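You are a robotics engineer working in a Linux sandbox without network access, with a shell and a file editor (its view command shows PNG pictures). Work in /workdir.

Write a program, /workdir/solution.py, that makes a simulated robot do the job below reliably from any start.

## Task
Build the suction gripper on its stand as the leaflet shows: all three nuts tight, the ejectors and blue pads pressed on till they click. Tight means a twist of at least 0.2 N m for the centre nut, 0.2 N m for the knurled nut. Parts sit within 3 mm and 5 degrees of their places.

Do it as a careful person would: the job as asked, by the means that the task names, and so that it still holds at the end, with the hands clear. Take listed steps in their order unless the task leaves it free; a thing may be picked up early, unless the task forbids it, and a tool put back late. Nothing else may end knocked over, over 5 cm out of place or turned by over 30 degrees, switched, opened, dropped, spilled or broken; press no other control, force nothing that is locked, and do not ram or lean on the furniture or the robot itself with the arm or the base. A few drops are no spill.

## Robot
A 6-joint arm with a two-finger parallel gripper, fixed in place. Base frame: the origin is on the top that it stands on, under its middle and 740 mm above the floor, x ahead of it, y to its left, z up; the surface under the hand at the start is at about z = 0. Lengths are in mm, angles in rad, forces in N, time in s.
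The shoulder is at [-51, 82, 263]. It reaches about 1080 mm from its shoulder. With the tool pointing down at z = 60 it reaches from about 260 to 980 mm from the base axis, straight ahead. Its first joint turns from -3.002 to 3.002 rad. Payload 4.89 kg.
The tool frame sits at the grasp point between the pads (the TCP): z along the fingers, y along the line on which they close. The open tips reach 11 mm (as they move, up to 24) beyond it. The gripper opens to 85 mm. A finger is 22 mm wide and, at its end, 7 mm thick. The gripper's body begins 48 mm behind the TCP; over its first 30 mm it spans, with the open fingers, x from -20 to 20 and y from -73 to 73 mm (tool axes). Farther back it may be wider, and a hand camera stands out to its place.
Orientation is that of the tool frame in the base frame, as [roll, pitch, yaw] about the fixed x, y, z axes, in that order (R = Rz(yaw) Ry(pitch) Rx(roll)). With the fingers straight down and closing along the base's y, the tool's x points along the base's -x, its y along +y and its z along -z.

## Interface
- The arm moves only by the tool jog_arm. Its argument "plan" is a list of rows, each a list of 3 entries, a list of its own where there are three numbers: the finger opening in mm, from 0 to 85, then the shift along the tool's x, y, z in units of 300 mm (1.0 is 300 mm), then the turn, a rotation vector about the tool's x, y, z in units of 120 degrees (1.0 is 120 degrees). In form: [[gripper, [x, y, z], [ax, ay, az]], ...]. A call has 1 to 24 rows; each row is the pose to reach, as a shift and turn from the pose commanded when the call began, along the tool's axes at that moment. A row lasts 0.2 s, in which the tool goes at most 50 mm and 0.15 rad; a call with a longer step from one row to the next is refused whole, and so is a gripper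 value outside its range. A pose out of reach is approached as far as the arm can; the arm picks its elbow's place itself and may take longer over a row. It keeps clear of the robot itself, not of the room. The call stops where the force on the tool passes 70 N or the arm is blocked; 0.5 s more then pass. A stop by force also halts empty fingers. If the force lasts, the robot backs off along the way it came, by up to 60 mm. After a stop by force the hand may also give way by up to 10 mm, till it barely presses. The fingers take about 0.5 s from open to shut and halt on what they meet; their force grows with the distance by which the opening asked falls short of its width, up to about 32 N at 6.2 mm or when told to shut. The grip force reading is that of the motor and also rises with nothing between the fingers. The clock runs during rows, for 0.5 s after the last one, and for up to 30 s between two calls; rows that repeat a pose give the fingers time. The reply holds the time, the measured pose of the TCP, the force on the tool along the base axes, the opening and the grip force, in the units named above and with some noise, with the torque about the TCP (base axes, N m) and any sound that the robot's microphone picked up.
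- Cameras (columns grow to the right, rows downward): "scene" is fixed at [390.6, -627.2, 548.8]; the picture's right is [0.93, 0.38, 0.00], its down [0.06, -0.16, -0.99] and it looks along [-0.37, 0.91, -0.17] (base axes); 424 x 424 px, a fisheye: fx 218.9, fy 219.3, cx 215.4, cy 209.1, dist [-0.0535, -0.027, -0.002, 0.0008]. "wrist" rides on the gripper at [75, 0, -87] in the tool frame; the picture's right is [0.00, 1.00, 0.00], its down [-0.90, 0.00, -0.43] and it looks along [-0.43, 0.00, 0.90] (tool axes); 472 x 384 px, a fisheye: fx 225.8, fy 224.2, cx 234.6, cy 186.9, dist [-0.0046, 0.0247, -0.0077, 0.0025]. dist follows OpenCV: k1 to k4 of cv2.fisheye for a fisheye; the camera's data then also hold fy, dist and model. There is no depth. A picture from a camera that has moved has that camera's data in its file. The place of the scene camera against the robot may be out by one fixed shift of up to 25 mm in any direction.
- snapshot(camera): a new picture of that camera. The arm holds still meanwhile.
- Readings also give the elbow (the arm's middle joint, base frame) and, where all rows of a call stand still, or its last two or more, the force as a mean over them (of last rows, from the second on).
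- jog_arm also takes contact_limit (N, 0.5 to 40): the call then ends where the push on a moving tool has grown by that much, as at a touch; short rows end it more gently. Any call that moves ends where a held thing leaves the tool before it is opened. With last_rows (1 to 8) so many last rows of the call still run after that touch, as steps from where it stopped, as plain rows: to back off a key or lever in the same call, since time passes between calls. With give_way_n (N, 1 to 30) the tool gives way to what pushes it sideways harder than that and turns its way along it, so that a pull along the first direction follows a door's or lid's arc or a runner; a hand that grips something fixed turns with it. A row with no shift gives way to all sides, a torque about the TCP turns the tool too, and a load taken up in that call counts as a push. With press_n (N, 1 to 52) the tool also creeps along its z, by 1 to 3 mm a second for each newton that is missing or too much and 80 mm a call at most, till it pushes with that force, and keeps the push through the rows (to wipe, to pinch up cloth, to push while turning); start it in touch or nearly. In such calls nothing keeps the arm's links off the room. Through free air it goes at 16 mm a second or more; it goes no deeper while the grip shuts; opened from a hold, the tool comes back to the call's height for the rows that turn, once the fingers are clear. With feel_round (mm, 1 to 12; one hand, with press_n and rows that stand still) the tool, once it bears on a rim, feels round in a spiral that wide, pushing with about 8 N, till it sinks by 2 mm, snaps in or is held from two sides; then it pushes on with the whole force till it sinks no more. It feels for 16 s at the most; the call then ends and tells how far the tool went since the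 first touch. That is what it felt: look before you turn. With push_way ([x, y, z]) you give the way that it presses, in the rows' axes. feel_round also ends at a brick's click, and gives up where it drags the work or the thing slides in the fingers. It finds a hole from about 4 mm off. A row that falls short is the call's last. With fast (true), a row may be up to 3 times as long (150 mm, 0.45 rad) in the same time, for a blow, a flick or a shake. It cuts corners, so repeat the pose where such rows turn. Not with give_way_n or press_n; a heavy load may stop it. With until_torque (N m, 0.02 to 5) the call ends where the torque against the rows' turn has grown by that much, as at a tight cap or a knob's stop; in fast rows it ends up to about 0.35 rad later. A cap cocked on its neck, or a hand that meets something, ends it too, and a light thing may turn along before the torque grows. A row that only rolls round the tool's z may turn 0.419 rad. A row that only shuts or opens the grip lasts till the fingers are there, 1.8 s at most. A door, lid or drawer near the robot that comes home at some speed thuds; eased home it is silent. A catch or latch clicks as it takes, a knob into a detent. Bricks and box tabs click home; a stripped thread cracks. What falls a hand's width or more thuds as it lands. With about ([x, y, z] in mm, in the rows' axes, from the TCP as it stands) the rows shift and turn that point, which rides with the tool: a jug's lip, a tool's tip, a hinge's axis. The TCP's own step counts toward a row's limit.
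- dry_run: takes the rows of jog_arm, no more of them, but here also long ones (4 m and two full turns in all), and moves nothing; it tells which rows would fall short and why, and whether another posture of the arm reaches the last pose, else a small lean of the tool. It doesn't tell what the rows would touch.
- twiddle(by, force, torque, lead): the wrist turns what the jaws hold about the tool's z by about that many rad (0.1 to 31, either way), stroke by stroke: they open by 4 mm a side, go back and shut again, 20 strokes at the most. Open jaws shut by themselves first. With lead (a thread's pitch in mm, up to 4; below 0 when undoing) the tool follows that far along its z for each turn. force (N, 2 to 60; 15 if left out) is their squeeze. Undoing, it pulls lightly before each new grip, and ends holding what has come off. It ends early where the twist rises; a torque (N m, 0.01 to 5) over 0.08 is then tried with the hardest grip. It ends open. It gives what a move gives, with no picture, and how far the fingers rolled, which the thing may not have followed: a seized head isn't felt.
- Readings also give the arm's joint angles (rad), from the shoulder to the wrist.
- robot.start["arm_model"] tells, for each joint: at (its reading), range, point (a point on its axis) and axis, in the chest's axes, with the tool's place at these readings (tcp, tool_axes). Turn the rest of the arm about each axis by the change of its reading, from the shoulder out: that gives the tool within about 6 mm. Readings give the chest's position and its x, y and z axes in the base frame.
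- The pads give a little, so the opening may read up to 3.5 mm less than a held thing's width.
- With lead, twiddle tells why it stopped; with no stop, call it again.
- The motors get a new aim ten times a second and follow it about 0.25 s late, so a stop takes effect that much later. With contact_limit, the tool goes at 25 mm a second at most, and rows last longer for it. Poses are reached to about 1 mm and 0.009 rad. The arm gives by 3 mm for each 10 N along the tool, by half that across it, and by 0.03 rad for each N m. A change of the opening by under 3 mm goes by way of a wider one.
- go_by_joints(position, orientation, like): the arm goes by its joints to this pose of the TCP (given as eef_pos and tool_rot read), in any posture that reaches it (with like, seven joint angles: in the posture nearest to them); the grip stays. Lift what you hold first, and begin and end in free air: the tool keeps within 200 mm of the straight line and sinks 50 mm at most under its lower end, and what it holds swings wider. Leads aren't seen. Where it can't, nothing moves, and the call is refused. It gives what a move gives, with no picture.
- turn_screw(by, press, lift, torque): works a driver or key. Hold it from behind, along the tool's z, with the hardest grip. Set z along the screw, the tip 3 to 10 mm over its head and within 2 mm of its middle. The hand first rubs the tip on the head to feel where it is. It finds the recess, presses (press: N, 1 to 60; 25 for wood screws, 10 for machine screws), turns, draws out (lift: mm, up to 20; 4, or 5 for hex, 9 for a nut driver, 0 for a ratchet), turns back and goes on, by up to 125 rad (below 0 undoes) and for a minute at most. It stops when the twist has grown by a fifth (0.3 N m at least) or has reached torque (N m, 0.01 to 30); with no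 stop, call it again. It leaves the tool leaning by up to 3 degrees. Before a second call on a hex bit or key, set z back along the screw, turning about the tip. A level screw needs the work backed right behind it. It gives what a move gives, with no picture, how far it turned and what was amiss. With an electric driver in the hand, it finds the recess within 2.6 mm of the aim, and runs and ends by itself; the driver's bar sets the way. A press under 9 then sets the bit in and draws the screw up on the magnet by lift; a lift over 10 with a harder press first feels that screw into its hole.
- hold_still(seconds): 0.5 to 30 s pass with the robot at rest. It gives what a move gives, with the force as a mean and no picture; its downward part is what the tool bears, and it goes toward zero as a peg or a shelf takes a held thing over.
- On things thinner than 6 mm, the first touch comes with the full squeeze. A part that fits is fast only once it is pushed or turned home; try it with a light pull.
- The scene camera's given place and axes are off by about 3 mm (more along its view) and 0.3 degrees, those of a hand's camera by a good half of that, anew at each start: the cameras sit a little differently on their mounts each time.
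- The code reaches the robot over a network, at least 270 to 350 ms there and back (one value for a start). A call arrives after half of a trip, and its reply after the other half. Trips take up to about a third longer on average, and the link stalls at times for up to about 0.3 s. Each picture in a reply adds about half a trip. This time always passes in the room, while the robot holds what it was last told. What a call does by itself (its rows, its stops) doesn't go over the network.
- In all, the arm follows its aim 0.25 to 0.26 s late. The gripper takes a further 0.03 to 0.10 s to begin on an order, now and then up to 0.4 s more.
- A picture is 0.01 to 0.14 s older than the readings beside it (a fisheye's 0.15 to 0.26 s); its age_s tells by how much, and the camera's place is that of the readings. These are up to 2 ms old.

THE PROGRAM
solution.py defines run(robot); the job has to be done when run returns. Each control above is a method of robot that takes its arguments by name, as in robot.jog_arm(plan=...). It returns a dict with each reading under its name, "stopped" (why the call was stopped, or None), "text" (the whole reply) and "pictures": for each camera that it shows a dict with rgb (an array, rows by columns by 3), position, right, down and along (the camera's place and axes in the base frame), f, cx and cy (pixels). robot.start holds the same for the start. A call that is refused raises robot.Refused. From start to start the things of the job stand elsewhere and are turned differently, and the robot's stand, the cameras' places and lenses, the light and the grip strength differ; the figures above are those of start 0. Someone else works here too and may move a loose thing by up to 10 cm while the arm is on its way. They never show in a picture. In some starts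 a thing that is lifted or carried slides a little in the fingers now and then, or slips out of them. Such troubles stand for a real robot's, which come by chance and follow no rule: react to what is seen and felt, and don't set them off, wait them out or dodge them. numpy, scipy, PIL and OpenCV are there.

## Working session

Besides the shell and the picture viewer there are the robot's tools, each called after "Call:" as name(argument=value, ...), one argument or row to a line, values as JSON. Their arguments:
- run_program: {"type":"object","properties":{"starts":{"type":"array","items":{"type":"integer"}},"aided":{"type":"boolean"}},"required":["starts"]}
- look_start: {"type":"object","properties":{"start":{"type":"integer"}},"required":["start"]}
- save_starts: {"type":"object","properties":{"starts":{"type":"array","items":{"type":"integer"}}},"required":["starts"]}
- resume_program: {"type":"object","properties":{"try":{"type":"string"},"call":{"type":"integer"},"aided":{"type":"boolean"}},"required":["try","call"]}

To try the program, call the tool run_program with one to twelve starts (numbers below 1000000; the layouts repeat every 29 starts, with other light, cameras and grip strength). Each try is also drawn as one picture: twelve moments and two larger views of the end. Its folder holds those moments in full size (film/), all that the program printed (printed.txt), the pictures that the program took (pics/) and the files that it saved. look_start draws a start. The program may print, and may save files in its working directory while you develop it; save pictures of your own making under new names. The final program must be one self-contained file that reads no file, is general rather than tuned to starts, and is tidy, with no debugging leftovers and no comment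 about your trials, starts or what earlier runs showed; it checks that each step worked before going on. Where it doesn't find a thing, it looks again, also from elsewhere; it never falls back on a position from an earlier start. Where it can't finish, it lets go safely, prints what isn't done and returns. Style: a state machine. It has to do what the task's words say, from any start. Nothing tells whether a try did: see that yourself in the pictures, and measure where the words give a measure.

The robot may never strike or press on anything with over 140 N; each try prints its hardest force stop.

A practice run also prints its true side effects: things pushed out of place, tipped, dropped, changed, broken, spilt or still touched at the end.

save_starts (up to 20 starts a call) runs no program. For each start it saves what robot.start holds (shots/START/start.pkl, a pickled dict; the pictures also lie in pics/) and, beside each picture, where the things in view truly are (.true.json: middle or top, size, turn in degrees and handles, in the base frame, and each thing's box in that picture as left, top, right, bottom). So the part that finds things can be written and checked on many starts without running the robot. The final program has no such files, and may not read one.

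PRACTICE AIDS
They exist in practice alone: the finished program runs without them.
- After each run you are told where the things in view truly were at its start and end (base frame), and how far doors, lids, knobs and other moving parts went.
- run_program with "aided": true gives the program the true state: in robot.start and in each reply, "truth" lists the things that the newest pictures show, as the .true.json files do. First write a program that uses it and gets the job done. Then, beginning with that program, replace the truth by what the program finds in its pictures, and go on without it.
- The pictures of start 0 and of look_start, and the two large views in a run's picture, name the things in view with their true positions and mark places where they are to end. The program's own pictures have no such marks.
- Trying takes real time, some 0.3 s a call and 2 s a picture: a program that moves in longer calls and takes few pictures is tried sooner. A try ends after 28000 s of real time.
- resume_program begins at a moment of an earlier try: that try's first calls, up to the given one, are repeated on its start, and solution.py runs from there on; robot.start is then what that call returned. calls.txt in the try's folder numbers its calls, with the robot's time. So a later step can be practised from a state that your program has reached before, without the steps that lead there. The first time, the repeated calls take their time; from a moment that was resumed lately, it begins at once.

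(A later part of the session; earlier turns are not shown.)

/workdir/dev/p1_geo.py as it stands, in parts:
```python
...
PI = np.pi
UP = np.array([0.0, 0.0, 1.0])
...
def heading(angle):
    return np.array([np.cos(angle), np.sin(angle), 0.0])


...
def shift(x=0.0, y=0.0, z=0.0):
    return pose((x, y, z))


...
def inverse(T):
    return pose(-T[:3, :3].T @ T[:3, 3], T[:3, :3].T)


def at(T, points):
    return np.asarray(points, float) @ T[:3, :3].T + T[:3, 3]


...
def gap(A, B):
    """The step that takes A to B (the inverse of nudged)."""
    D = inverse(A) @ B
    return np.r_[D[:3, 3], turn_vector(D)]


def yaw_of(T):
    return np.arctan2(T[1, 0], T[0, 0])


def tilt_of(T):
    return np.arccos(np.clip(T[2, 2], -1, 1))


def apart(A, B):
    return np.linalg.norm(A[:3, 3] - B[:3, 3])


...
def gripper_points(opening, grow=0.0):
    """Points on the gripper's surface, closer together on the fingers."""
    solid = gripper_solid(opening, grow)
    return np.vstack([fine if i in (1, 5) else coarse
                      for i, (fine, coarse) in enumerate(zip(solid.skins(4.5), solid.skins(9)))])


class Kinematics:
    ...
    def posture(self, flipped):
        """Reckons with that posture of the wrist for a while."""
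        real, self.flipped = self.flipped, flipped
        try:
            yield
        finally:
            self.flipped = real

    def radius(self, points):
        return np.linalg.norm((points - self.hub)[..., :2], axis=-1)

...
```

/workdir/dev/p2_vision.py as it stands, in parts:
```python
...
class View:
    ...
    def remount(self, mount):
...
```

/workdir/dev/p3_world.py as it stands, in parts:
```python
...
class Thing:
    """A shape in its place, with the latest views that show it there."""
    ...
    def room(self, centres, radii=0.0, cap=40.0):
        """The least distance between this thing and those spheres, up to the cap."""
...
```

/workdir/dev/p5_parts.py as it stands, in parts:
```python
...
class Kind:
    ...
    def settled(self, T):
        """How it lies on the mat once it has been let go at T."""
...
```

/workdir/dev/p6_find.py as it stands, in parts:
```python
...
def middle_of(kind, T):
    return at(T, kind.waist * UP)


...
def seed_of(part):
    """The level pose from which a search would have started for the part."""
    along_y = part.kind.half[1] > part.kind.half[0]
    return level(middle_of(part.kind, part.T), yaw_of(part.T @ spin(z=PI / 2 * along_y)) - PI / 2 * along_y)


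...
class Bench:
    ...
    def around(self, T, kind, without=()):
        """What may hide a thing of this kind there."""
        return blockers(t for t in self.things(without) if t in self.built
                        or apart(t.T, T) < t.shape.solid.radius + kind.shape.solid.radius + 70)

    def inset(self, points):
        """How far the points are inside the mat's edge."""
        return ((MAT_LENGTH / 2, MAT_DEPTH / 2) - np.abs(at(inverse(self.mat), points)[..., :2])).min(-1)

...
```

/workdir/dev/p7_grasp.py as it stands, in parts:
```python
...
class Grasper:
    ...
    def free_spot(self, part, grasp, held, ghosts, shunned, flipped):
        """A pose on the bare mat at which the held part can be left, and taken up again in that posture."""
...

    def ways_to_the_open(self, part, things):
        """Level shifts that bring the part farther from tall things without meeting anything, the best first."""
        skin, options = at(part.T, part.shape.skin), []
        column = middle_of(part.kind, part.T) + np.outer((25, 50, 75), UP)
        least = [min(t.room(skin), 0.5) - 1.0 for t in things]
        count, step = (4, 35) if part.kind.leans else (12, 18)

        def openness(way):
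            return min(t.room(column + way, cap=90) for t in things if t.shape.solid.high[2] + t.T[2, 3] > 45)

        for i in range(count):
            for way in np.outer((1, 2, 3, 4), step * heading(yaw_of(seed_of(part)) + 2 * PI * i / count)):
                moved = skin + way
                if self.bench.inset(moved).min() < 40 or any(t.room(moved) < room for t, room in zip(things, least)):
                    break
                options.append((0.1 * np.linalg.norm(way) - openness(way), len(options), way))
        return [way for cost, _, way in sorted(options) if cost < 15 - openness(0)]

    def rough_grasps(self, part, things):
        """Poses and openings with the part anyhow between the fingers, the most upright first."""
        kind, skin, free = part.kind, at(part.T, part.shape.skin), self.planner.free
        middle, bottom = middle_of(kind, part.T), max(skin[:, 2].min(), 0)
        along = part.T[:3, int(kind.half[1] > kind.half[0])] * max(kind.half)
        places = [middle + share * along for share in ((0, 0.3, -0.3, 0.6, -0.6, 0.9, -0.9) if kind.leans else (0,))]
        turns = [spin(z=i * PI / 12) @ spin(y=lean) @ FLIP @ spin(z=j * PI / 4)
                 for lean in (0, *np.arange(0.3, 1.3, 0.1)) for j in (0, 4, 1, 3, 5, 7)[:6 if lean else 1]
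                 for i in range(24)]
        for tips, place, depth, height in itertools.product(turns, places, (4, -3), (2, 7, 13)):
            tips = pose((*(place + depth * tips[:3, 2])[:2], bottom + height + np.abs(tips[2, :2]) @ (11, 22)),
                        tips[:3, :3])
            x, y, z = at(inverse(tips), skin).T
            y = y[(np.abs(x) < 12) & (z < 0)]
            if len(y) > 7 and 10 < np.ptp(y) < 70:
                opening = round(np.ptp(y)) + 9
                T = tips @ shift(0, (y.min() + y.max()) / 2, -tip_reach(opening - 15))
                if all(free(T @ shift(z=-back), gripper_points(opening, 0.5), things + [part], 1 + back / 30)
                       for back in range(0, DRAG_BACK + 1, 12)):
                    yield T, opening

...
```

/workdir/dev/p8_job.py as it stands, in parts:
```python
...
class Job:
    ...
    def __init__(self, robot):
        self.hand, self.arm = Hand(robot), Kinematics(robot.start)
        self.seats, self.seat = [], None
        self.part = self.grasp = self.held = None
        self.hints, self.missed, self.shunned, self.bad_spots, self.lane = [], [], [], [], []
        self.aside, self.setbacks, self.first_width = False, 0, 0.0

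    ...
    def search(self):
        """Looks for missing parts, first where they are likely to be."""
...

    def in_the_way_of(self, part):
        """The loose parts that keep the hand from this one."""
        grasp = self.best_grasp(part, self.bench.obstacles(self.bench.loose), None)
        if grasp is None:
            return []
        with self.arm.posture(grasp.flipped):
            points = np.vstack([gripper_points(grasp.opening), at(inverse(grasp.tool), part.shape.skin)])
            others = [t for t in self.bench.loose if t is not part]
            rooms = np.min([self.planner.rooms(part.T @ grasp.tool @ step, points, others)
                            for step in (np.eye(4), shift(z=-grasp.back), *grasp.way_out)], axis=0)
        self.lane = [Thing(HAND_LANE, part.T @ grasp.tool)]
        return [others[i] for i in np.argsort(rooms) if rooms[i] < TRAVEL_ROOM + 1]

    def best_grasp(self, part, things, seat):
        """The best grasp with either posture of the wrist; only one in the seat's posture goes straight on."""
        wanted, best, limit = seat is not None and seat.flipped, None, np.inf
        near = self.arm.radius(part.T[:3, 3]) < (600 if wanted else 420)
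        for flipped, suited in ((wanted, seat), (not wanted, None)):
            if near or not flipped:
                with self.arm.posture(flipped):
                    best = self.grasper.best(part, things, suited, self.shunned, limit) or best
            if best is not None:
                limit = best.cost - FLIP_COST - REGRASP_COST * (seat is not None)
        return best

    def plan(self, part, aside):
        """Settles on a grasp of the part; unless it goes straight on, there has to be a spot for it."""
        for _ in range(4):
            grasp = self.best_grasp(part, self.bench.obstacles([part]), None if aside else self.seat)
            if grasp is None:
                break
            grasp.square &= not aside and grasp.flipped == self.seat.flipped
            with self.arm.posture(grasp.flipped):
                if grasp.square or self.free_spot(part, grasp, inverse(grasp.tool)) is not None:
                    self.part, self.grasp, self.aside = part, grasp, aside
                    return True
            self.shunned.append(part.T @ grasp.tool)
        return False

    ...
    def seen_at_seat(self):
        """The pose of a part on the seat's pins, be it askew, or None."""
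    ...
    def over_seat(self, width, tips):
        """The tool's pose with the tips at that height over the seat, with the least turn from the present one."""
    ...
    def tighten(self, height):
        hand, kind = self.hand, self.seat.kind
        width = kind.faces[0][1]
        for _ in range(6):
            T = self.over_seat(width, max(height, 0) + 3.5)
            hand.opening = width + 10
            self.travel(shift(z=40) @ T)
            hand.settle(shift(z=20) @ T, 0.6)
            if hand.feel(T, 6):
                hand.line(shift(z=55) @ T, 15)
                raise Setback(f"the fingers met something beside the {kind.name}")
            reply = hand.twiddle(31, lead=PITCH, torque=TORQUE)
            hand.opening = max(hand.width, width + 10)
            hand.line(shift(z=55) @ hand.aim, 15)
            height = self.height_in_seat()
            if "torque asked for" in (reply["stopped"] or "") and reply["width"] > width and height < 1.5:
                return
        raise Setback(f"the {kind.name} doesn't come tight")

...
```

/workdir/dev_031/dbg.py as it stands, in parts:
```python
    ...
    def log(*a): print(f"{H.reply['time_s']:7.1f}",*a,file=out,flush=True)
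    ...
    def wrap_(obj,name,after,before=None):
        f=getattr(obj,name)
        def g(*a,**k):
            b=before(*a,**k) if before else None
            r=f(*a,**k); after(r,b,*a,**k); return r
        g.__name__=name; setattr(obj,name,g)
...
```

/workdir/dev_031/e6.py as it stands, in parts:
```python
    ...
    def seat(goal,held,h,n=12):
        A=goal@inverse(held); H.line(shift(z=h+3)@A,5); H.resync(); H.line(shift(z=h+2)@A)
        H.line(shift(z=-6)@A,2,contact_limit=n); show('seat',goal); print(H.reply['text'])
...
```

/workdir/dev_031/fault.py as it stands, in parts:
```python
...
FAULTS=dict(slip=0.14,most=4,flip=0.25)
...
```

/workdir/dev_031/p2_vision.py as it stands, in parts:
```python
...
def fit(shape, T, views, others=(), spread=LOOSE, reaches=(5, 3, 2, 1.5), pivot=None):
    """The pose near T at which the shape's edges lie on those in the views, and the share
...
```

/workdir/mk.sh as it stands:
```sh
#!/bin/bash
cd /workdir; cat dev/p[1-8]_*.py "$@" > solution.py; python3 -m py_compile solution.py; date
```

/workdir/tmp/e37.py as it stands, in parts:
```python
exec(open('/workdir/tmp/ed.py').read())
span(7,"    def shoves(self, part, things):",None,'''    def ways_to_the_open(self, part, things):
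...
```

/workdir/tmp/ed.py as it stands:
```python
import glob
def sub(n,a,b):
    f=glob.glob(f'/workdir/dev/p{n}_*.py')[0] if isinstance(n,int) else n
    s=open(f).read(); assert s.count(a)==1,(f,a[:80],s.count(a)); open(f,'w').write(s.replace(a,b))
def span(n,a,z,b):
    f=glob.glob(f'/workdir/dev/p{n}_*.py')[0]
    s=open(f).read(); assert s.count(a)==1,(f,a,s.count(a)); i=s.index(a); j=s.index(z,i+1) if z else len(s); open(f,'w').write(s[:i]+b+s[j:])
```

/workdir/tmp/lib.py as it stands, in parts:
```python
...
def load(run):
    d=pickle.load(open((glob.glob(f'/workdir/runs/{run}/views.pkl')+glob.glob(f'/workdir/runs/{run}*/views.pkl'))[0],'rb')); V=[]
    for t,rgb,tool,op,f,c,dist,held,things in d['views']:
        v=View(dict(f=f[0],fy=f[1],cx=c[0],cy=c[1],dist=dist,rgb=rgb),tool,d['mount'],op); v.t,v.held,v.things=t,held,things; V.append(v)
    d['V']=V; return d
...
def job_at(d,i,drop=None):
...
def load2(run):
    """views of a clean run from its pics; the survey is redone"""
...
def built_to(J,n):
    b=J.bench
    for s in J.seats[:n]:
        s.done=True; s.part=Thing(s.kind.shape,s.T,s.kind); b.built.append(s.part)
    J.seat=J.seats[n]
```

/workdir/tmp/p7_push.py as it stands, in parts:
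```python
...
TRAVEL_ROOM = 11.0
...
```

View /workdir/tmp/a.png

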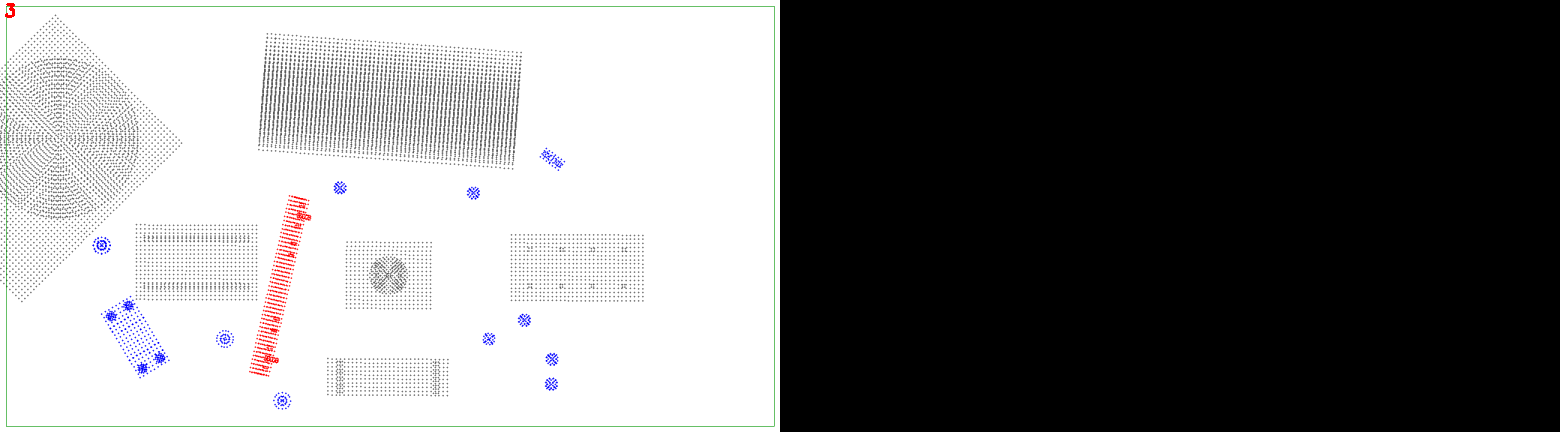

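```bash
cd /workdir; export OMP_NUM_THREADS=1; cat > tmp/e38.py <<'E'
exec(open('/workdir/tmp/ed.py').read())
span(8,"    def in_the_way_of(self, part):","    def best_grasp(",'''    def in_the_way_of(self, part):
        """The loose parts that keep the hand from this one, or from a spot at which to take it anew."""
        loose, self.bench.loose, self.lane = self.bench.loose, [part], []
        planned = self.plan(part, False)
        self.bench.loose = loose
        if not planned:
            return []
        grasp, others = self.grasp, [t for t in loose if t is not part]
        places = [part.T] if grasp.square else [part.T, self.spot]
        points = np.vstack([gripper_points(grasp.opening), at(inverse(grasp.tool), part.shape.skin)])
        lying_there = Thing(part.shape, part.kind.settled(places[-1]))
        with self.arm.posture(grasp.flipped):
            rooms = [self.planner.rooms(T @ grasp.tool @ step, points, others)
                     for T in places for step in (np.eye(4), shift(z=-grasp.back), *grasp.way_out)]
        rooms = np.min([room for room in rooms if room is not None]
                       + [[t.room(at(lying_there.T, part.shape.skin)) for t in others]], axis=0)
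        self.lane = [lying_there] + [Thing(HAND_LANE, T @ grasp.tool) for T in places]
        return [others[i] for i in np.argsort(rooms) if rooms[i] < TRAVEL_ROOM + 1]

''')
sub(8,'''                if grasp.square or self.free_spot(part, grasp, inverse(grasp.tool)) is not None:
                    self.part, self.grasp, self.aside = part, grasp, aside
                    return True
''','''                spot = None if grasp.square else self.free_spot(part, grasp, inverse(grasp.tool))
            if grasp.square or spot is not None:
                self.part, self.grasp, self.spot, self.aside = part, grasp, spot, aside
                return True
''')
sub(8,"self.part = self.grasp = self.held = None","self.part = self.grasp = self.spot = self.held = None")
E
python3 tmp/e38.py; FALL=1 python3 tmp/mc.py l 3 cross | cut -c1-300;  python3 tmp/mc.py l 121 | cut -c1-300; time FALL=1 timeout 500 python3 tmp/mc.py 0 100 'pad p' > tmp/mc_c.txt 2>&1; grep -c ^ok tmp/mc_c.txt;  grep  'BAD\|push\|rror' tmp/mc_c.txt | cut -c1-250 | head -40
```

```text
ok   3 24 seat1 cross beam at [-182.  -19.   19.] tilt 125 ['pad3.5', '19>19', 'knurl0.0', '0>0', 'push [ 8. 34.] lean 0', 'push [ -7. -34.] lean 0', 'pad p4.9', '1>0', 'cross6.1', '44>55', 'cross0.1'] cpu 49
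ok   121 8 seat8 ejector at [122.  17.   8.] tilt 90 ['pad0.0', '0>0', 'eject15.1', '68>68', 'eject5.7', '29>60', 'eject2.0'] cpu 5
95
ok   13 27 seat4 pad plate at [-71.  68.  28.] tilt 75 ['push [ 8. 34.] lean 17', 'pad p4.0', '11>49', 'pad p0.1'] cpu 11
ok   24 11 seat4 pad plate at [124.  17.   9.] tilt 10 ['pad4.4', '29>29', 'eject3.3', '9>9', 'push [-78. 116.] lean 0', 'pad p0.0'] cpu 4
BAD  20 26 seat3 pad plate at [410. -85.   4.] tilt 0 ['push [31. 15.] lean 17', 'push [-31. -15.] lean 17', 'push [31. 15.] lean 17', 'push [-31. -15.] lean 17', 'push [31. 15.] lean 17', 'push [-31. -15.] lean 17', 'push [31. 15.] lean 17', 'push [
BAD  27 0 seat3 pad plate at [131. -18.   4.] tilt 0 ['pad3.3', '9>9', 'eject4.9', '38>38', 'NOPUSH 0'] cpu 2
BAD  26 26 seat4 pad plate at [431. -20.  34.] tilt 113 ['push [ -0. -35.] lean 17', 'push [ 1. 35.] lean 17', 'push [ 1. 35.] lean 17', 'push [ 1. 35.] lean 17', 'push [ 1. 35.] lean 17', 'push [  0. -35.] lean 17', 'push [ -0. -35.] lean 17', 'push
BAD  32 26 seat4 pad plate at [456. -54.   4.] tilt 0 ['push [13. 33.] lean 17', 'push [-13. -33.] lean 17', 'push [13. 33.] lean 17', 'push [-13. -33.] lean 17', 'push [13. 33.] lean 17', 'push [-13. -33.] lean 17', 'push [13. 33.] lean 17', 'push [
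ok   44 20 seat4 pad plate at [121.  34.  33.] tilt 81 ['push [-3. 70.] lean 0', 'pad p4.0', '12>49', 'pad p0.1'] cpu 6
ok   49 1 seat4 pad plate at [-143.  -72.   28.] tilt 102 ['eject3.3', '9>9', 'push [137. -29.] lean 17', 'pad p4.0', '12>49', 'pad p0.1'] cpu 5
ok   63 14 seat4 pad plate at [-121.   39.   42.] tilt 162 ['pad4.4', '29>29', 'push [136.  34.] lean 17', 'pad p6.3', '33>90', 'pad p0.1'] cpu 9
BAD  61 12 seat4 pad plate at [433.  13.  42.] tilt 175 ['pad4.4', '29>29', 'eject3.3', '9>9', 'push [  9. -34.] lean 17', 'push [  8. -34.] lean 17', 'push [-7. 34.] lean 17', 'push [  7. -34.] lean 17', 'push [-6. 35.] lean 17', 'push [-5. 35.] lea
ok   77 1 seat4 pad plate at [77. 50. 14.] tilt 19 ['eject3.3', '9>9', 'push [14. 69.] lean 0', 'pad p2.5'] cpu 6
ok   83 22 seat4 pad plate at [78. 59. 12.] tilt 8 ['eject3.6', '19>19', 'push [34.  8.] lean 0', 'pad p5.1', '5>0', 'pad p0.5'] cpu 6
ok   94 1 seat4 pad plate at [-2. 83.  3.] tilt 0 ['eject3.3', '9>9', 'push [140.  -0.] lean 0', 'pad p5.0', '0>0', 'pad p0.1'] cpu 4
real	3m4.117s
user	6m3.529s
sys	0m0.125s
```

```bash
cd /workdir; export OMP_NUM_THREADS=1; cat > tmp/e39.py <<'E'
exec(open('/workdir/tmp/ed.py').read())
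span(7,"    def ways_to_the_open(","    def rough_grasps(",'''    def ways_to_the_open(self, part, things):
        """Level shifts on which the part meets nothing, those first that end clear of tall things and in easy reach."""
        skin, options = at(part.T, part.shape.skin), []
        column = middle_of(part.kind, part.T) + np.outer((25, 50, 75), UP)
        least = [min(t.room(skin), 0.5) - 1.0 for t in things]

        def openness(way):
            room = min(t.room(column + way, cap=90) for t in things if t.shape.solid.high[2] + t.T[2, 3] > 45)
            return room - 0.5 * max(abs(self.planner.arm.radius(column[0] + way) - 570), 180)

        for i in range(12):
            for way in np.outer((1, 2, 3, 4), heading(yaw_of(seed_of(part)) + i * PI / 6)) * (18, 35)[part.kind.leans]:
                moved = skin + way
                if self.bench.inset(moved).min() < min(self.bench.inset(skin).min(), 40) \\
                        or any(t.room(moved) < room for t, room in zip(things, least)):
                    break
                options.append((0.1 * np.linalg.norm(way) - openness(way), len(options), way))
        return [way for cost, _, way in sorted(options) if cost < 15 - openness(0)]

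''')
E
python3 tmp/e39.py; FALL=1 python3 tmp/mc.py l 20,27,26,32,61 'pad p' | cut -c1-260; FALL=1 python3 tmp/mc.py l 36,37,52,49 cross | cut -c1-260; cat dev/fault.py dev/dbg.py
```

```text
ok   27 0 seat3 pad plate at [131. -18.   4.] tilt 0 ['pad3.3', '9>9', 'eject4.9', '38>38', 'push [ 23. -66.] lean 0', 'pad p0.6'] cpu 4
ok   20 26 seat3 pad plate at [410. -85.   4.] tilt 0 ['push [ -2. -35.] lean 0', 'push [-15.  31.] lean 0', 'pad p5.8', '9>9', 'pad p0.1'] cpu 6
BAD  26 26 seat4 pad plate at [431. -20.  34.] tilt 113 ['push [ 0. 35.] lean 17', 'push [ 0. 35.] lean 17', 'push [-0. 35.] lean 17', 'push [-1. 35.] lean 17', 'push [-1. 35.] lean 17', 'push [  2. -35.] lean 17', 'push [-2. 35.] lean 17', 'push [-2. 35.] lea
BAD  32 26 seat4 pad plate at [456. -54.   4.] tilt 0 ['push [-13. -33.] lean 17', 'push [-27. -22.] lean 17', 'push [27. 22.] lean 17', 'push [-27. -22.] lean 17', 'push [27. 22.] lean 17', 'push [-27. -22.] lean 17', 'push [27. 22.] lean 17', 'push [-27. -22
BAD  61 12 seat4 pad plate at [433.  13.  42.] tilt 175 ['pad4.4', '29>29', 'eject3.3', '9>9', 'push [-10. -34.] lean 17', 'push [10. 33.] lean 17', 'push [-11. -33.] lean 17', 'push [11. 33.] lean 17', 'push [-11. -33.] lean 17', 'push [12. 33.] lean 17', 'pu
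BAD  36 11 seat1 cross beam at [402. -32.  28.] tilt 90 ['pad4.4', '29>29', 'eject3.3', '9>9', 'push [ 8. 34.] lean 17', 'push [ -8. -34.] lean 17', 'push [ 8. 34.] lean 17', 'push [ -8. -34.] lean 17', 'push [ 8. 34.] lean 17', 'push [ -8. -34.] lean 17', 'pu
BAD  52 32 seat1 cross beam at [-413.   75.   14.] tilt 27 ['pad3.5', '19>19', 'pad3.5', '19>19', 'push [-31. -17.] lean 17', 'NOPUSH 0'] cpu 6
BAD  49 1 seat1 cross beam at [460. -44.  19.] tilt 125 ['eject3.3', '9>9', 'push [-22. 138.] lean 17', 'push [-5. 35.] lean 17', 'push [-5. 35.] lean 17', 'push [  5. -35.] lean 17', 'push [-5. 35.] lean 17', 'push [  5. -35.] lean 17', 'push [-6. 35.] lean 1
ok   37 5 seat1 cross beam at [-382.   -7.   70.] tilt 90 ['pad3.3', '9>9', 'pad5.1', '38>38', 'eject3.3', '9>9', 'push [ -1. -70.] lean 0', 'cross6.1', '29>53', 'cross1.3'] cpu 57


# ======== development only
import pickle, time as _time
STD=('time_s','eef_pos','tool_rot','wrist_force','mean force','moment','width','grip_force','joint angles','elbow','joints allow a turn about the tool\'s z of','chest position','chest axes')
FAULTS=dict(slip=0.14,most=4,flip=0.25)
def run(robot):
    np.set_printoptions(precision=2,suppress=True,linewidth=200)
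    J=Job(robot); H=J.hand; out=open('log.txt','w'); views=[]
    def log(*a): print(f"{H.reply['time_s']:7.1f}",*a,file=out,flush=True)
    def G(g): return np.r_[g[:3],np.degrees(g[3:])]
    def wrap_(obj,name,after,before=None):
        f=getattr(obj,name)
        def g(*a,**k):
            b=before(*a,**k) if before else None
            r=f(*a,**k); after(r,b,*a,**k); return r
        g.__name__=name; setattr(obj,name,g)
    def extra(r): return [l[:110] for l in r['text'].splitlines() if l.split(':')[0] not in STD]
    def noted(r,b,reply,**k):
        e=[l for l in extra(reply) if 'changed by as much' not in l and 'stops so far' not in l and 'hardest press' not in l]
        if 'leant' in reply.get('text',''): print(f"{H.reply['time_s']:.0f}",'LEANT',e[0])
        if e: log('    reply',e)
    wrap_(H,'note',noted)
    wrap_(H,'look',lambda v,b:(views.append((H.reply['time_s'],v.rgb,v.tool,v.opening,v.focal,v.centre,v.dist,J.held,[(t.kind.name,t.T) for t in J.bench.things()] if hasattr(J,'bench') else [])),log('    look',len(views)-1)))
    J.say=lambda t:(log('SAY',t),None if t.endswith(' is on') or t.startswith('found') or t.startswith('put the') else print(f"{H.reply['time_s']:.0f}",t[:70]))
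    truths=[]
    def snap_(camera,f=robot.snapshot):
        r=f(camera=camera); truths.append(r.get('truth')); return r
    robot.snapshot=snap_
    wrap_(J,'plan',lambda r,b,part,aside:log('plan',part.kind.name,part.T[:3,3],'tilt',round(np.degrees(tilt_of(part.T))),'aside',aside,r and ('cost %.1f sq %d flip %d open %d back %d worldlean %d'%(J.grasp.cost,J.grasp.square,J.grasp.flipped,J.grasp.opening,J.grasp.back,np.degrees(PI-tilt_of(part.T@J.grasp.tool))),'tip',at(J.grasp.tool,(0,0,tip_reach(J.grasp.width)))),'cpu %.1f'%(_time.process_time()-b)),lambda *a:_time.process_time())
    wrap_(J,'measure_hold',lambda r,b,**k:log('  hold q %.2f'%r[1],'change',G(gap(inverse(b),inverse(J.held))),'mid',middle_of(J.part.kind,J.held),'w',H.width),lambda **k:J.held)
    def pressed(r,b,force,rows,**k):
        s=J.seat
        if J.held is not None:
            g=G(gap(s.goal,H.T@J.held)); g[5]=wrap(g[5],360/s.kind.symmetry); T=H.T@J.held
            log('  press',force,k,'off',g[:3],'tilt %.1f yaw %.1f'%(np.degrees(tilt_of(T)),wrap(np.degrees(yaw_of(T)-yaw_of(s.goal)),360/s.kind.symmetry)),'F',s.goal[:3,:3].T@np.array(H.reply.get('mean force',H.reply['wrist_force']),float))
        else: log('  press',force,'tool',at(inverse(s.goal),H.T[:3,3]),np.array(H.reply.get('mean force',H.reply['wrist_force']),float))
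    wrap_(H,'press',pressed)
    wrap_(H,'settle',lambda r,b,T,tol:log('  settle',G(gap(T,H.T)),'%.1f s'%(H.reply['time_s']-b)),lambda *a:H.reply['time_s'])
    wrap_(H,'feel',lambda r,b,T,*l:log('  feel touched' if r else '  feel',gap(T,H.T)[:3]))
    wrap_(H,'grip',lambda r,b,o:log('  grip',round(o,1),H.width,np.array(H.reply.get('mean force',H.reply['wrist_force']),float)) if J.grasp and o<J.grasp.width-5 else None)
    wrap_(H,'twiddle',lambda r,b,by,**k:log('  twiddle',round(by,1),'tool',at(inverse(J.seat.goal),H.T[:3,3]),'w',H.width))
    wrap_(J,'seen_at_seat',lambda r,b:log('  height',None if r is None else round(gap(J.seat.goal,r)[2],2),'' if r is None else G(gap(J.seat.goal,r)),'checking' if J.seat.part is None else ''))
    wrap_(J,'measure_built',lambda r,b:log('  built',[(s.kind.name,G(gap(s.goal,s.T))) for s in J.seats if s.kind.leans and s.done]))
    def surveyed(r,b):
        log('mount',H.mount[:3,3],'stand',J.bench.fixtures[0].T[:3,3],np.degrees(yaw_of(J.bench.fixtures[0].T)),[t.kind.name for t in J.bench.fixtures])
        wrap_(J.bench,'refresh',lambda r,b,part,v:log('  refresh',r,G(gap(b,part.T))),lambda part,v:part.T)
        wrap_(J.bench,'detect',lambda r,b,v:log('  detect',len(v),[(t.kind.name,t.T[:3,3],round(np.degrees(tilt_of(t.T)))) for t in J.bench.loose if t not in b]),lambda v:list(J.bench.loose))
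    wrap_(J,'survey',surveyed)
    rnd=np.random.default_rng(int(np.asarray(robot.start['pictures']['wrist']['rgb']).sum())%100003)
    plain_travel,plain_put_on,plain_rests=J.travel,J.put_on,ways_to_rest
    state=dict(slips=0,flipped=set(),over=0)
    def drop():
        o=H.opening; H.opening=min(85,J.grasp.width+22); H.follow([H.aim]*3); H.opening=o; H.follow([H.aim]*3)
    def travel(T,way=None):
        if J.held is not None and state['slips']<FAULTS['most'] and rnd.random()<FAULTS['slip']:
            way=way or J.way_to(T)
            if way:
                k=min(len(way),1+int(rnd.random()*len(way)*1.3)); H.follow(way[:k]); J.check_hold(); state['slips']+=1
                P=at(inverse(J.bench.fixtures[0].T),(H.T@J.held)[:3,3])
                print(f"{H.reply['time_s']:.0f} INJECT {J.part.kind.name} at {np.round(P)}"); log('INJECT',J.part.kind.name,P)
                drop(); J.check_hold(); raise Setback('still held after the injected slip')
        return plain_travel(T,way)
    J.travel=travel
    def put_on():
        k=J.part.kind
        if k.leans and k.name not in state['flipped'] and rnd.random()<FAULTS['flip']:
            state['flipped'].add(k.name)
            with J.arm.posture(J.arm.flipped): spot=J.free_spot(J.part,J.grasp,J.held)
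            for z,s in itertools.product((85,110),(1,-1)):
                if spot is None: break
                T=shift(z=z)@spot@inverse(J.held)@spin(x=s*1.4); way=J.planner.free(T,J.riding(),J.bench.obstacles(),12) and J.way_to(T)
                if way:
                    plain_travel(T,way); print(f"{H.reply['time_s']:.0f} INJECT flip {k.name}"); log('INJECT flip')
                    state['over']=k is PLATES and rnd.random()<0.6
                    drop(); J.check_hold()
        return plain_put_on()
    J.put_on=put_on
    def rests(kind,T,frame,sideways):
        if state['over'] and kind is PLATES and tilt_of(T)>TOPPLED and not sideways:
            yield 1.0,[pose(R=turn(s*2.5*frame[:3,0])) for s in SIDES]
        else: yield from plain_rests(kind,T,frame,sideways)
    globals()['ways_to_rest']=rests
    plain_let_go=J.let_go
    def let_go(*a):
        if J.part.kind is PLATES and tilt_of(H.T@J.held)>2: state['over']=0; print('INJECT over')
        plain_let_go(*a)
    J.let_go=let_go
    try: J.run()
    finally:
        log('cpu',_time.process_time())
        pickle.dump(dict(views=views,truths=truths,mount=H.mount,mat=J.bench.mat,leaflet=J.leaflet.T,start={k:v for k,v in robot.start.items() if k!='pictures'}),open('views.pkl','wb'))


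# ======== development only
import pickle, time as _time
STD=('time_s','eef_pos','tool_rot','wrist_force','mean force','moment','width','grip_force','joint angles','elbow','joints allow a turn about the tool\'s z of','chest position','chest axes')
def run(robot):
    np.set_printoptions(precision=2,suppress=True,linewidth=200)
    J=Job(robot); H=J.hand; out=open('log.txt','w'); views=[]
    def log(*a): print(f"{H.reply['time_s']:7.1f}",*a,file=out,flush=True)
    def G(g): return np.r_[g[:3],np.degrees(g[3:])]
    def wrap_(obj,name,after,before=None):
        f=getattr(obj,name)
        def g(*a,**k):
            b=before(*a,**k) if before else None
            r=f(*a,**k); after(r,b,*a,**k); return r
        g.__name__=name; setattr(obj,name,g)
    def extra(r): return [l[:110] for l in r['text'].splitlines() if l.split(':')[0] not in STD]
    def noted(r,b,reply,**k):
        e=[l for l in extra(reply) if 'changed by as much' not in l and 'stops so far' not in l and 'hardest press' not in l]
        if 'leant' in reply.get('text',''): print(f"{H.reply['time_s']:.0f}",'LEANT',e[0])
        if e: log('    reply',e)
    wrap_(H,'note',noted)
    wrap_(H,'look',lambda v,b:(views.append((H.reply['time_s'],v.rgb,v.tool,v.opening,v.focal,v.centre,v.dist,J.held,[(t.kind.name,t.T) for t in J.bench.things()] if hasattr(J,'bench') else [])),log('    look',len(views)-1)))
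    J.say=lambda t:(log('SAY',t),None if t.endswith(' is on') or t.startswith('found') or t.startswith('put the') else print(f"{H.reply['time_s']:.0f}",t[:70]))
    truths=[]
    def snap_(camera,f=robot.snapshot):
        r=f(camera=camera); truths.append(r.get('truth')); return r
    robot.snapshot=snap_
    wrap_(J,'plan',lambda r,b,part,aside:log('plan',part.kind.name,part.T[:3,3],'tilt',round(np.degrees(tilt_of(part.T))),'aside',aside,r and ('cost %.1f sq %d flip %d open %d back %d worldlean %d'%(J.grasp.cost,J.grasp.square,J.grasp.flipped,J.grasp.opening,J.grasp.back,np.degrees(PI-tilt_of(part.T@J.grasp.tool))),'tip',at(J.grasp.tool,(0,0,tip_reach(J.grasp.width)))),'cpu %.1f'%(_time.process_time()-b)),lambda *a:_time.process_time())
    wrap_(J,'measure_hold',lambda r,b,**k:log('  hold q %.2f'%r[1],'change',G(gap(inverse(b),inverse(J.held))),'mid',middle_of(J.part.kind,J.held),'w',H.width),lambda **k:J.held)
    def pressed(r,b,force,rows,**k):
        s=J.seat
        if J.held is not None:
            g=G(gap(s.goal,H.T@J.held)); g[5]=wrap(g[5],360/s.kind.symmetry); T=H.T@J.held
            log('  press',force,k,'off',g[:3],'tilt %.1f yaw %.1f'%(np.degrees(tilt_of(T)),wrap(np.degrees(yaw_of(T)-yaw_of(s.goal)),360/s.kind.symmetry)),'F',s.goal[:3,:3].T@np.array(H.reply.get('mean force',H.reply['wrist_force']),float))
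        else: log('  press',force,'tool',at(inverse(s.goal),H.T[:3,3]),np.array(H.reply.get('mean force',H.reply['wrist_force']),float))
    wrap_(H,'press',pressed)
    wrap_(H,'settle',lambda r,b,T,tol:log('  settle',G(gap(T,H.T)),'%.1f s'%(H.reply['time_s']-b)),lambda *a:H.reply['time_s'])
    wrap_(H,'feel',lambda r,b,T,*l:log('  feel touched' if r else '  feel',gap(T,H.T)[:3]))
    wrap_(H,'grip',lambda r,b,o:log('  grip',round(o,1),H.width,np.array(H.reply.get('mean force',H.reply['wrist_force']),float)) if J.grasp and o<J.grasp.width-5 else None)
    wrap_(H,'twiddle',lambda r,b,by,**k:log('  twiddle',round(by,1),'tool',at(inverse(J.seat.goal),H.T[:3,3]),'w',H.width))
    wrap_(J,'seen_at_seat',lambda r,b:log('  height',None if r is None else round(gap(J.seat.goal,r)[2],2),'' if r is None else G(gap(J.seat.goal,r)),'checking' if J.seat.part is None else ''))
    wrap_(J,'measure_built',lambda r,b:log('  built',[(s.kind.name,G(gap(s.goal,s.T))) for s in J.seats if s.kind.leans and s.done]))
    def surveyed(r,b):
        log('mount',H.mount[:3,3],'stand',J.bench.fixtures[0].T[:3,3],np.degrees(yaw_of(J.bench.fixtures[0].T)),[t.kind.name for t in J.bench.fixtures])
        wrap_(J.bench,'refresh',lambda r,b,part,v:log('  refresh',r,G(gap(b,part.T))),lambda part,v:part.T)
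        wrap_(J.bench,'detect',lambda r,b,v:log('  detect',len(v),[(t.kind.name,t.T[:3,3],round(np.degrees(tilt_of(t.T)))) for t in J.bench.loose if t not in b]),lambda v:list(J.bench.loose))
    wrap_(J,'survey',surveyed)
    try: J.run()
    finally:
        log('cpu',_time.process_time())
        pickle.dump(dict(views=views,truths=truths,mount=H.mount,mat=J.bench.mat,leaflet=J.leaflet.T,start={k:v for k,v in robot.start.items() if k!='pictures'}),open('views.pkl','wb'))
```

```bash
cd /workdir; export OMP_NUM_THREADS=1; python3 - <<'E'
exec(open('/workdir/tmp/ed.py').read())
f='/workdir/dev/fault.py'
sub(f,"FAULTS=dict(slip=0.14,most=4,flip=0.25)","FAULTS=dict(slip=0.12,most=3,flip=0.2,drag=0.6)")
sub(f,"    plain_let_go=J.let_go\n",'''    plain_choose,plain_check=J.choose,J.check_hold
    def check_hold():
        try: plain_check()
        except Setback: state['drag']=J.part.kind if rnd.random()<FAULTS['drag'] else None; state['at']=H.T; raise
    def choose():
        s=plain_choose()
        if s==J.pick and J.part.kind is state.get('drag') is J.seat.kind and (apart(J.part.T,state['at'])<260):
            state['drag']=None; print(f"{H.reply['time_s']:.0f} INJECT drag tilt {np.degrees(tilt_of(J.part.T)):.0f}"); log('INJECT drag'); return J.drag_clear
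        return s
    J.choose,J.check_hold=choose,check_hold
    plain_let_go=J.let_go
''')
for f in ('/workdir/dev/fault.py','/workdir/dev/dbg.py'):
    sub(f,"        wrap_(J.bench,'refresh'","        wrap_(J.grasper,'drag',lambda r,b,part,sh:log('drag',part.kind.name,part.T[:3,3],round(np.degrees(tilt_of(part.T))),r and (round(180-np.degrees(tilt_of(r[0]))),r[1],r[2],at(inverse(part.T)@r[0],(0,0,22)))))\n        wrap_(J.bench,'refresh'")
E
cat tmp/st.py | head -30; ls -d runs/027_*; timeout 400 python3 tmp/st.py $(cd runs; ls -d 027_*) 2>&1 | cut -c1-260 | head -40
```

```text
# replay of the seat checks:  st.py RUN...
import re
exec(open('/workdir/tmp/lib.py').read())
for run in sys.argv[1:]:
    d=load(run); V=d['V']; L=open(f'/workdir/runs/{run}/log.txt').read().splitlines(); looks=[]; n=0; res=[]
    for k,l in enumerate(L):
        m=re.search(r' look (\d+)',l)
        if m: looks.append(int(m.group(1))); continue
        if l.split()[1]=='height':
            J=job_at(d,looks[-1]); seat=J.seats[n]; J.seat=seat; q=[V[i] for i in looks[-3:]]
            near=[t for t in J.bench.things() if t.kind is seat.kind and apart(t.T,seat.goal)<8]
            if not near: print('??',run,l); continue
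            seat.part=near[0]
            old=l.split()[2]; used=[]
            if old!='None' and len(looks)>1 and len(looks)!=3: q=q[-1:]
            def nxt(*a):
                used.append(1); return q.pop(0) if q else None
            J.hand.look=nxt; J.look_at=nxt; t0=time.process_time()
            T=J.seen_at_seat()
            if T is None or not seat.lined_up(T) or old=='None' or abs(gap(seat.goal,T)[2]-float(old))>0.7 or len(used)>1:
                tr=[(t['centre'],t['tilt']) for t in d['truths'][looks[-1]] if np.linalg.norm(np.array(t['centre'])-seat.goal[:3,3])<70 and t['name'].rstrip(' 0123456789').endswith(seat.kind.name)]
                print(run,looks[-1],seat.kind.name,'old',old[:5],'new',None if T is None else (gap(seat.goal,T)[:3],round(np.degrees(tilt_of(T))),middle_of(seat.kind,T)),len(used),tr[:2],'%.1f s'%(time.process_time()-t0),flush=True)
            res.append(1)
        if l.endswith(' is on'): n+=1
        if l.split()[1]!='reply': looks=[]
    print(run,len(res))
runs/027_start11
runs/027_start19
runs/027_start20
runs/027_start21
runs/027_start22
runs/027_start25
027_start11 0
027_start19 0
027_start20 0
027_start21 0
027_start22 0
027_start25 0
```

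```bash
cd /workdir; export OMP_NUM_THREADS=1; ls -la runs/027_start11 | head; cat > tmp/st2.py <<'E'
exec(open('/workdir/tmp/lib.py').read())
for run in sys.argv[1:]:
    d=load(run); V=d['V']; out=[]
    for i,v in enumerate(V):
        if v.held is not None or not v.things: continue
        for n,T in v.things:
            if n=='knurled nut' and T[2,3]>80 and np.linalg.norm((T-v.tool)[:2,3])<4:
                J=job_at(d,i); seat=min(J.seats[5:7],key=lambda s:apart(s.goal,T)); J.seat=seat; used=[]
                J.hand.look=lambda:v; J.look_at=lambda *a:used.append(1)
                R=J.seen_at_seat(); tr=[round(t['centre'][2]-97,1) for t in d['truths'][i] or [] if 'knurled' in t['name'] and np.linalg.norm(np.array(t['centre'])-T[:3,3])<30]
                out.append((None if R is None else round(float(gap(seat.goal,R)[2]),1),tr,len(used)))
    print(run,out)
E
python3 tmp/st2.py $(cd runs; ls -d 027_*) | cut -c1-400
```

```text
total 14332
drwxr-xr-x   2 agent agent     4096 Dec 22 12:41 .
drwxr-xr-x 125 agent agent     4096 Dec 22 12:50 ..
-rw-r--r--   1 agent agent     1078 Jan  1  1970 calls.txt
-rw-r--r--   1 agent agent   871888 Jan  1  1970 film.png
-rw-r--r--   1 agent agent     1127 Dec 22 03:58 log.txt
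-rw-r--r--   1 agent agent      707 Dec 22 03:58 printed.txt
-rw-r--r--   1 agent agent   113332 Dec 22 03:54 solution.py
-rw-r--r--   1 agent agent 13665661 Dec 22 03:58 views.pkl
027_start11 []
027_start19 []
027_start20 []
027_start21 []
027_start22 []
027_start25 []
```

```bash
cd /workdir; export OMP_NUM_THREADS=1; cat > tmp/st2.py <<'E'
exec(open('/workdir/tmp/lib.py').read().replace('/workdir/dev/','/workdir/'+__import__('sys').argv[1]+'/'))
for run in sys.argv[2:]:
    d=load2(run); V=d['V']; out=[]; J=job_at(d,20); built_to(J,5); J.bench.loose=[]
    for i,v in enumerate(V):
        for seat in J.seats[5:7]:
            g=gap(seat.goal,v.tool)
            if np.linalg.norm(g[:2])<4 and 75<g[2]<100:
                J.seat=seat; used=[]; v.opening=38; v.remount(d['mount'])
                J.hand.look=lambda:v; J.look_at=lambda *a:used.append(1)
                R=J.seen_at_seat()
                out.append((int(v.t),None if R is None else (round(float(gap(seat.goal,R)[2]),1),round(float(fit(seat.kind.shape,R,[v],J.bench.around(R,seat.kind),[FIXED]*6,(1.5,))[1]),2))))
    print(run,out)
E
for v in dev_031 dev; do python3 tmp/st2.py $v 031_start303 031_start309 031_start315 031_start318 | cut -c1-400; done
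```

```text
031_start303 [(589, (7.2, 1.0)), (658, (4.0, 1.0)), (729, (1.2, 1.0)), (772, (-0.1, 1.0)), (839, (7.4, 1.0)), (913, (4.6, 1.0)), (994, (0.7, 0.98)), (1027, (0.1, 1.0))]
031_start309 [(678, (5.4, 1.0)), (748, (3.3, 1.0)), (816, (0.3, 1.0)), (858, (-1.7, 1.0))]
031_start315 [(1483, (8.2, 1.0)), (1554, (5.9, 1.0)), (1622, (2.2, 1.0)), (1666, (1.1, 1.0)), (1703, (7.8, 1.0)), (1774, (5.7, 1.0)), (1856, (2.1, 1.0)), (1888, (1.0, 1.0))]
031_start318 [(794, (6.4, 0.98)), (865, (4.8, 1.0)), (944, (0.9, 1.0)), (974, (-0.4, 1.0)), (1016, (6.5, 0.98)), (1094, (3.9, 0.98)), (1183, (-0.4, 1.0))]
031_start303 [(589, (6.8, 0.88)), (658, (3.7, 0.95)), (729, (0.8, 0.78)), (772, (-0.5, 0.8)), (839, (7.0, 0.88)), (913, (4.2, 0.9)), (994, (0.3, 0.8)), (1027, (-0.3, 0.8))]
031_start309 [(678, (4.9, 0.91)), (748, (3.0, 1.0)), (816, (0.0, 0.87)), (858, (-2.2, 0.82))]
031_start315 [(1483, (7.7, 0.89)), (1554, (5.6, 1.0)), (1622, (1.8, 0.84)), (1666, (0.7, 0.82)), (1703, (7.3, 0.94)), (1774, (5.4, 0.9)), (1856, (1.7, 0.87)), (1888, (0.6, 0.82))]
031_start318 [(794, (5.9, 0.89)), (865, (4.4, 0.95)), (944, (0.5, 0.83)), (974, (-0.9, 0.85)), (1016, (6.0, 0.9)), (1094, (3.5, 0.88)), (1183, (-0.9, 0.81))]
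```

```bash
cd /workdir; python3 - <<'E'
import glob,re
for f in sorted(glob.glob('runs/02[5689]_*/log.txt')+glob.glob('runs/030_*/log.txt')):
    L=open(f).read().splitlines(); p=h=None; out=[]; m=''
    for l in L:
        if ' mount ' in l: m=re.search(r'\[(.*?)\]',l).group(1).split()[2]
        if ' press 10 ' in l and 'off' in l: p=re.search(r'off \[(.*?)\]',l).group(1).split()[2]
        if l.split()[1]=='height': h=l.split()[2]
        if l.endswith('is on'):
            n=l.split('the ')[1][:-6]
            if n in('flange adapter','cross beam','pad plate'): out.append(f"{n[:2]} {float(p or 99):.1f}/{float(h):.1f}")
            elif 'nut' in n: out.append(f"{n[:2]} {float(h):.1f}")
    if out: print(f[5:-8],m,' | '.join(out))
E
```

```text
026_start15 -91.34 fl -0.5/-1.4 | cr -0.6/0.1 | ce 1.4 | pa -0.9/-0.8 | pa -0.4/-0.3 | kn -0.2 | kn 0.3
026_start16 -88.53 fl -0.2/-0.6 | cr -0.7/-0.1 | ce 1.5 | pa -0.1/0.0 | pa -0.9/-1.1 | kn -0.2 | kn -1.2
026_start18 -88.07 fl -0.4/-1.3 | cr -0.9/-0.2 | ce 0.4 | pa 1.2/-0.3 | pa -0.5/-0.4 | kn -1.5 | kn -1.0
026_start19 -84.96 fl 0.9/-2.2 | cr -1.1/-0.3 | ce 0.9 | pa -1.4/-1.0
026_start20 -83.38 fl -1.1/-1.7 | cr -1.0/0.3 | ce 1.1 | pa -1.3/-0.9
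026_start21 -87.37 fl -2.2/-2.3 | cr -1.3/-0.4 | ce -0.1 | pa -1.5/-1.5 | pa -1.2/-0.6 | kn -2.9 | kn -2.2
026_start22 -84.66 fl -0.5/-1.2 | cr 1.4/0.0 | ce 0.6 | pa -0.6/-0.6 | pa -1.0/-1.1 | kn -1.3 | kn -0.9
026_start24 -88.65 fl -0.6/-1.7 | cr 1.8/0.5 | ce 0.9 | pa -0.7/-1.0 | pa -0.9/-1.1 | kn -2.0 | kn -1.8
026_start25 -87.54 fl -2.7/-2.8 | cr -1.4/-0.3 | ce 0.1 | pa -1.4/-0.9 | pa -1.2/-1.1 | kn -2.2
026_start26 -89.82 fl -0.2/-1.5 | cr -0.6/-0.1 | ce -1.2 | pa -0.8/-0.5 | pa -0.9/-0.7 | kn -2.0 | kn -1.4
026_start28 -87.85 fl -1.9/-2.7 | cr -1.2/-0.1 | ce 0.4 | pa -1.1/-0.9 | pa -1.9/-1.5 | kn -1.1 | kn -1.8
026_start32 -87.56 fl -0.1/-2.1 | cr 1.4/0.6 | ce 1.0 | pa 1.7/-0.4 | pa -1.0/-0.9 | kn -2.0 | kn -2.2
028_start19 -84.85 fl 0.3/-2.2 | cr -1.2/-0.3 | ce 1.0 | pa 0.8/-0.8 | pa -1.0/-0.7 | kn -1.4 | kn -1.5
029_start0 -89.48 fl -0.6/-1.3 | cr -0.7/0.3 | ce 1.0 | pa -1.5/-0.5 | pa -1.5/-1.2 | kn -1.5 | kn -1.6
029_start11 -88.45 fl 0.2/-2.0 | cr -1.2/0.1 | ce 1.2 | pa 0.6/-0.6 | pa -1.0/-1.0 | kn -1.4 | kn -1.7
029_start12 -86.14 fl -0.6/-1.2 | cr -0.6/0.0 | ce -0.8 | pa -0.5/-0.9 | pa 25.0/-0.5 | kn 0.3 | kn 1.0
029_start17 -86.25 fl -2.7/-1.7 | cr -0.8/-0.2 | ce 1.0 | pa -1.3/-0.8 | pa -1.5/-1.2 | kn -1.2 | kn -2.3
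029_start20 -83.34 fl -2.1/-2.0 | cr -0.9/-0.1 | ce 1.0 | pa -1.2/-0.6 | pa -1.4/-1.3 | kn -0.8 | kn -1.2
029_start21 -87.36 fl -2.1/-2.1 | cr -1.0/-0.3 | ce 0.0 | pa -1.3/-0.7 | pa -1.1/-0.6 | kn -1.2 | kn -0.7
029_start22 -84.73 fl -0.4/-1.4 | cr -0.4/-0.0 | ce 1.4 | pa 0.2/-0.5 | pa -0.4/-0.5 | kn 0.6
029_start27 -84.42 fl -0.4/-2.0 | cr -0.7/-0.3 | ce 0.7 | pa -0.6/-0.8 | pa 0.7/-0.9 | kn -0.5 | kn -0.1
029_start6 -87.3 fl -0.3/-1.3 | cr -0.3/0.0 | ce -0.2 | pa -0.6/-0.4 | pa -0.9/-0.9 | kn 0.9 | kn 0.2
029_start7 -87.4 fl -0.4/-1.5 | cr -0.7/0.2 | ce 0.7 | pa 1.7/-0.5 | pa -0.9/-0.6 | kn 0.3 | kn -1.1
029_start9 -92.63 fl -0.0/-0.8 | cr 0.0/0.1
030_start1 -87.42 fl -0.1/0.5 | cr -0.7/-0.2 | ce 0.8 | pa -1.1/-1.1 | pa -0.7/-0.9 | kn -0.9 | kn 0.8
030_start10 -87.76 fl -0.5/0.5 | cr -0.8/-0.4 | ce 1.4 | pa -0.4/-0.4 | pa -0.5/-0.8 | kn 0.4 | kn 0.7
030_start13 -86.03 fl 0.5/0.9 | cr -0.4/-0.3 | ce 1.2 | pa -0.4/-0.8 | pa 0.2/-0.6 | kn 1.0 | kn 1.4
030_start14 -86.3 fl -0.1/0.8 | cr -0.6/0.5 | ce 0.3 | pa -1.1/-0.9 | pa -0.6/-0.9 | kn 0.4 | kn -0.2
030_start15 -91.07 fl 0.1/0.5 | cr -0.8/-0.2 | ce -2.7 | pa -1.0/-1.1 | pa -1.1/-1.0 | kn 0.4 | kn 0.2
030_start16 -88.14 fl -0.1/0.6 | cr -0.7/0.0 | ce 1.0 | pa -0.7/-0.7
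030_start18 -88.06 fl -0.0/0.7 | cr -0.6/-0.2 | ce -1.1 | pa -0.8/-0.5 | pa -0.6/-0.5 | kn 0.6 | kn 1.2
030_start2 -84.96 fl -0.0/0.5 | cr -0.0/-0.0 | ce 0.9 | pa -2.2/-0.7 | pa -1.1/-0.8 | kn 0.6 | kn -0.4
030_start23 -87.11 fl 0.4/0.5 | cr -0.9/-0.4 | ce -2.6 | pa 1.7/-0.9 | pa -1.1/-1.1 | kn 0.1 | kn 0.5
030_start4 -83.7 fl 0.3/0.8 | cr -0.7/-0.2 | ce 1.4 | pa -0.7/-0.9 | pa -0.6/-0.5 | kn 0.7 | kn 0.6
030_start5 -87.38 fl 0.3/0.9 | cr -0.6/0.2 | ce 1.1 | pa 0.8/-0.3 | pa -1.0/-0.3 | kn -0.2 | kn 0.1
030_start8 -85.74 fl 0.2/-0.1 | cr -0.9/0.1 | ce 0.1 | pa -0.9/-0.7 | pa -0.9/-0.2 | kn -0.9 | kn -0.3
```

```bash
cd /workdir; python3 - <<'E'
exec(open('/workdir/tmp/ed.py').read())
sub(8,"        for _ in range(6):\n            T = self.over_seat(width","        for attempt in range(6):\n            T = self.over_seat(width")
sub(8,'''            if "torque asked for" in (reply["stopped"] or "") and reply["width"] > width and height < 1.5:''','''            if "torque asked for" in (reply["stopped"] or "") and reply["width"] > width and height < 2 + 0.2 * attempt:''')
E
awk 'length>120{print FILENAME": "FNR}' dev/p*.py; ./mk.sh dev/fault.py
```

```text
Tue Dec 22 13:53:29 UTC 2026
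```

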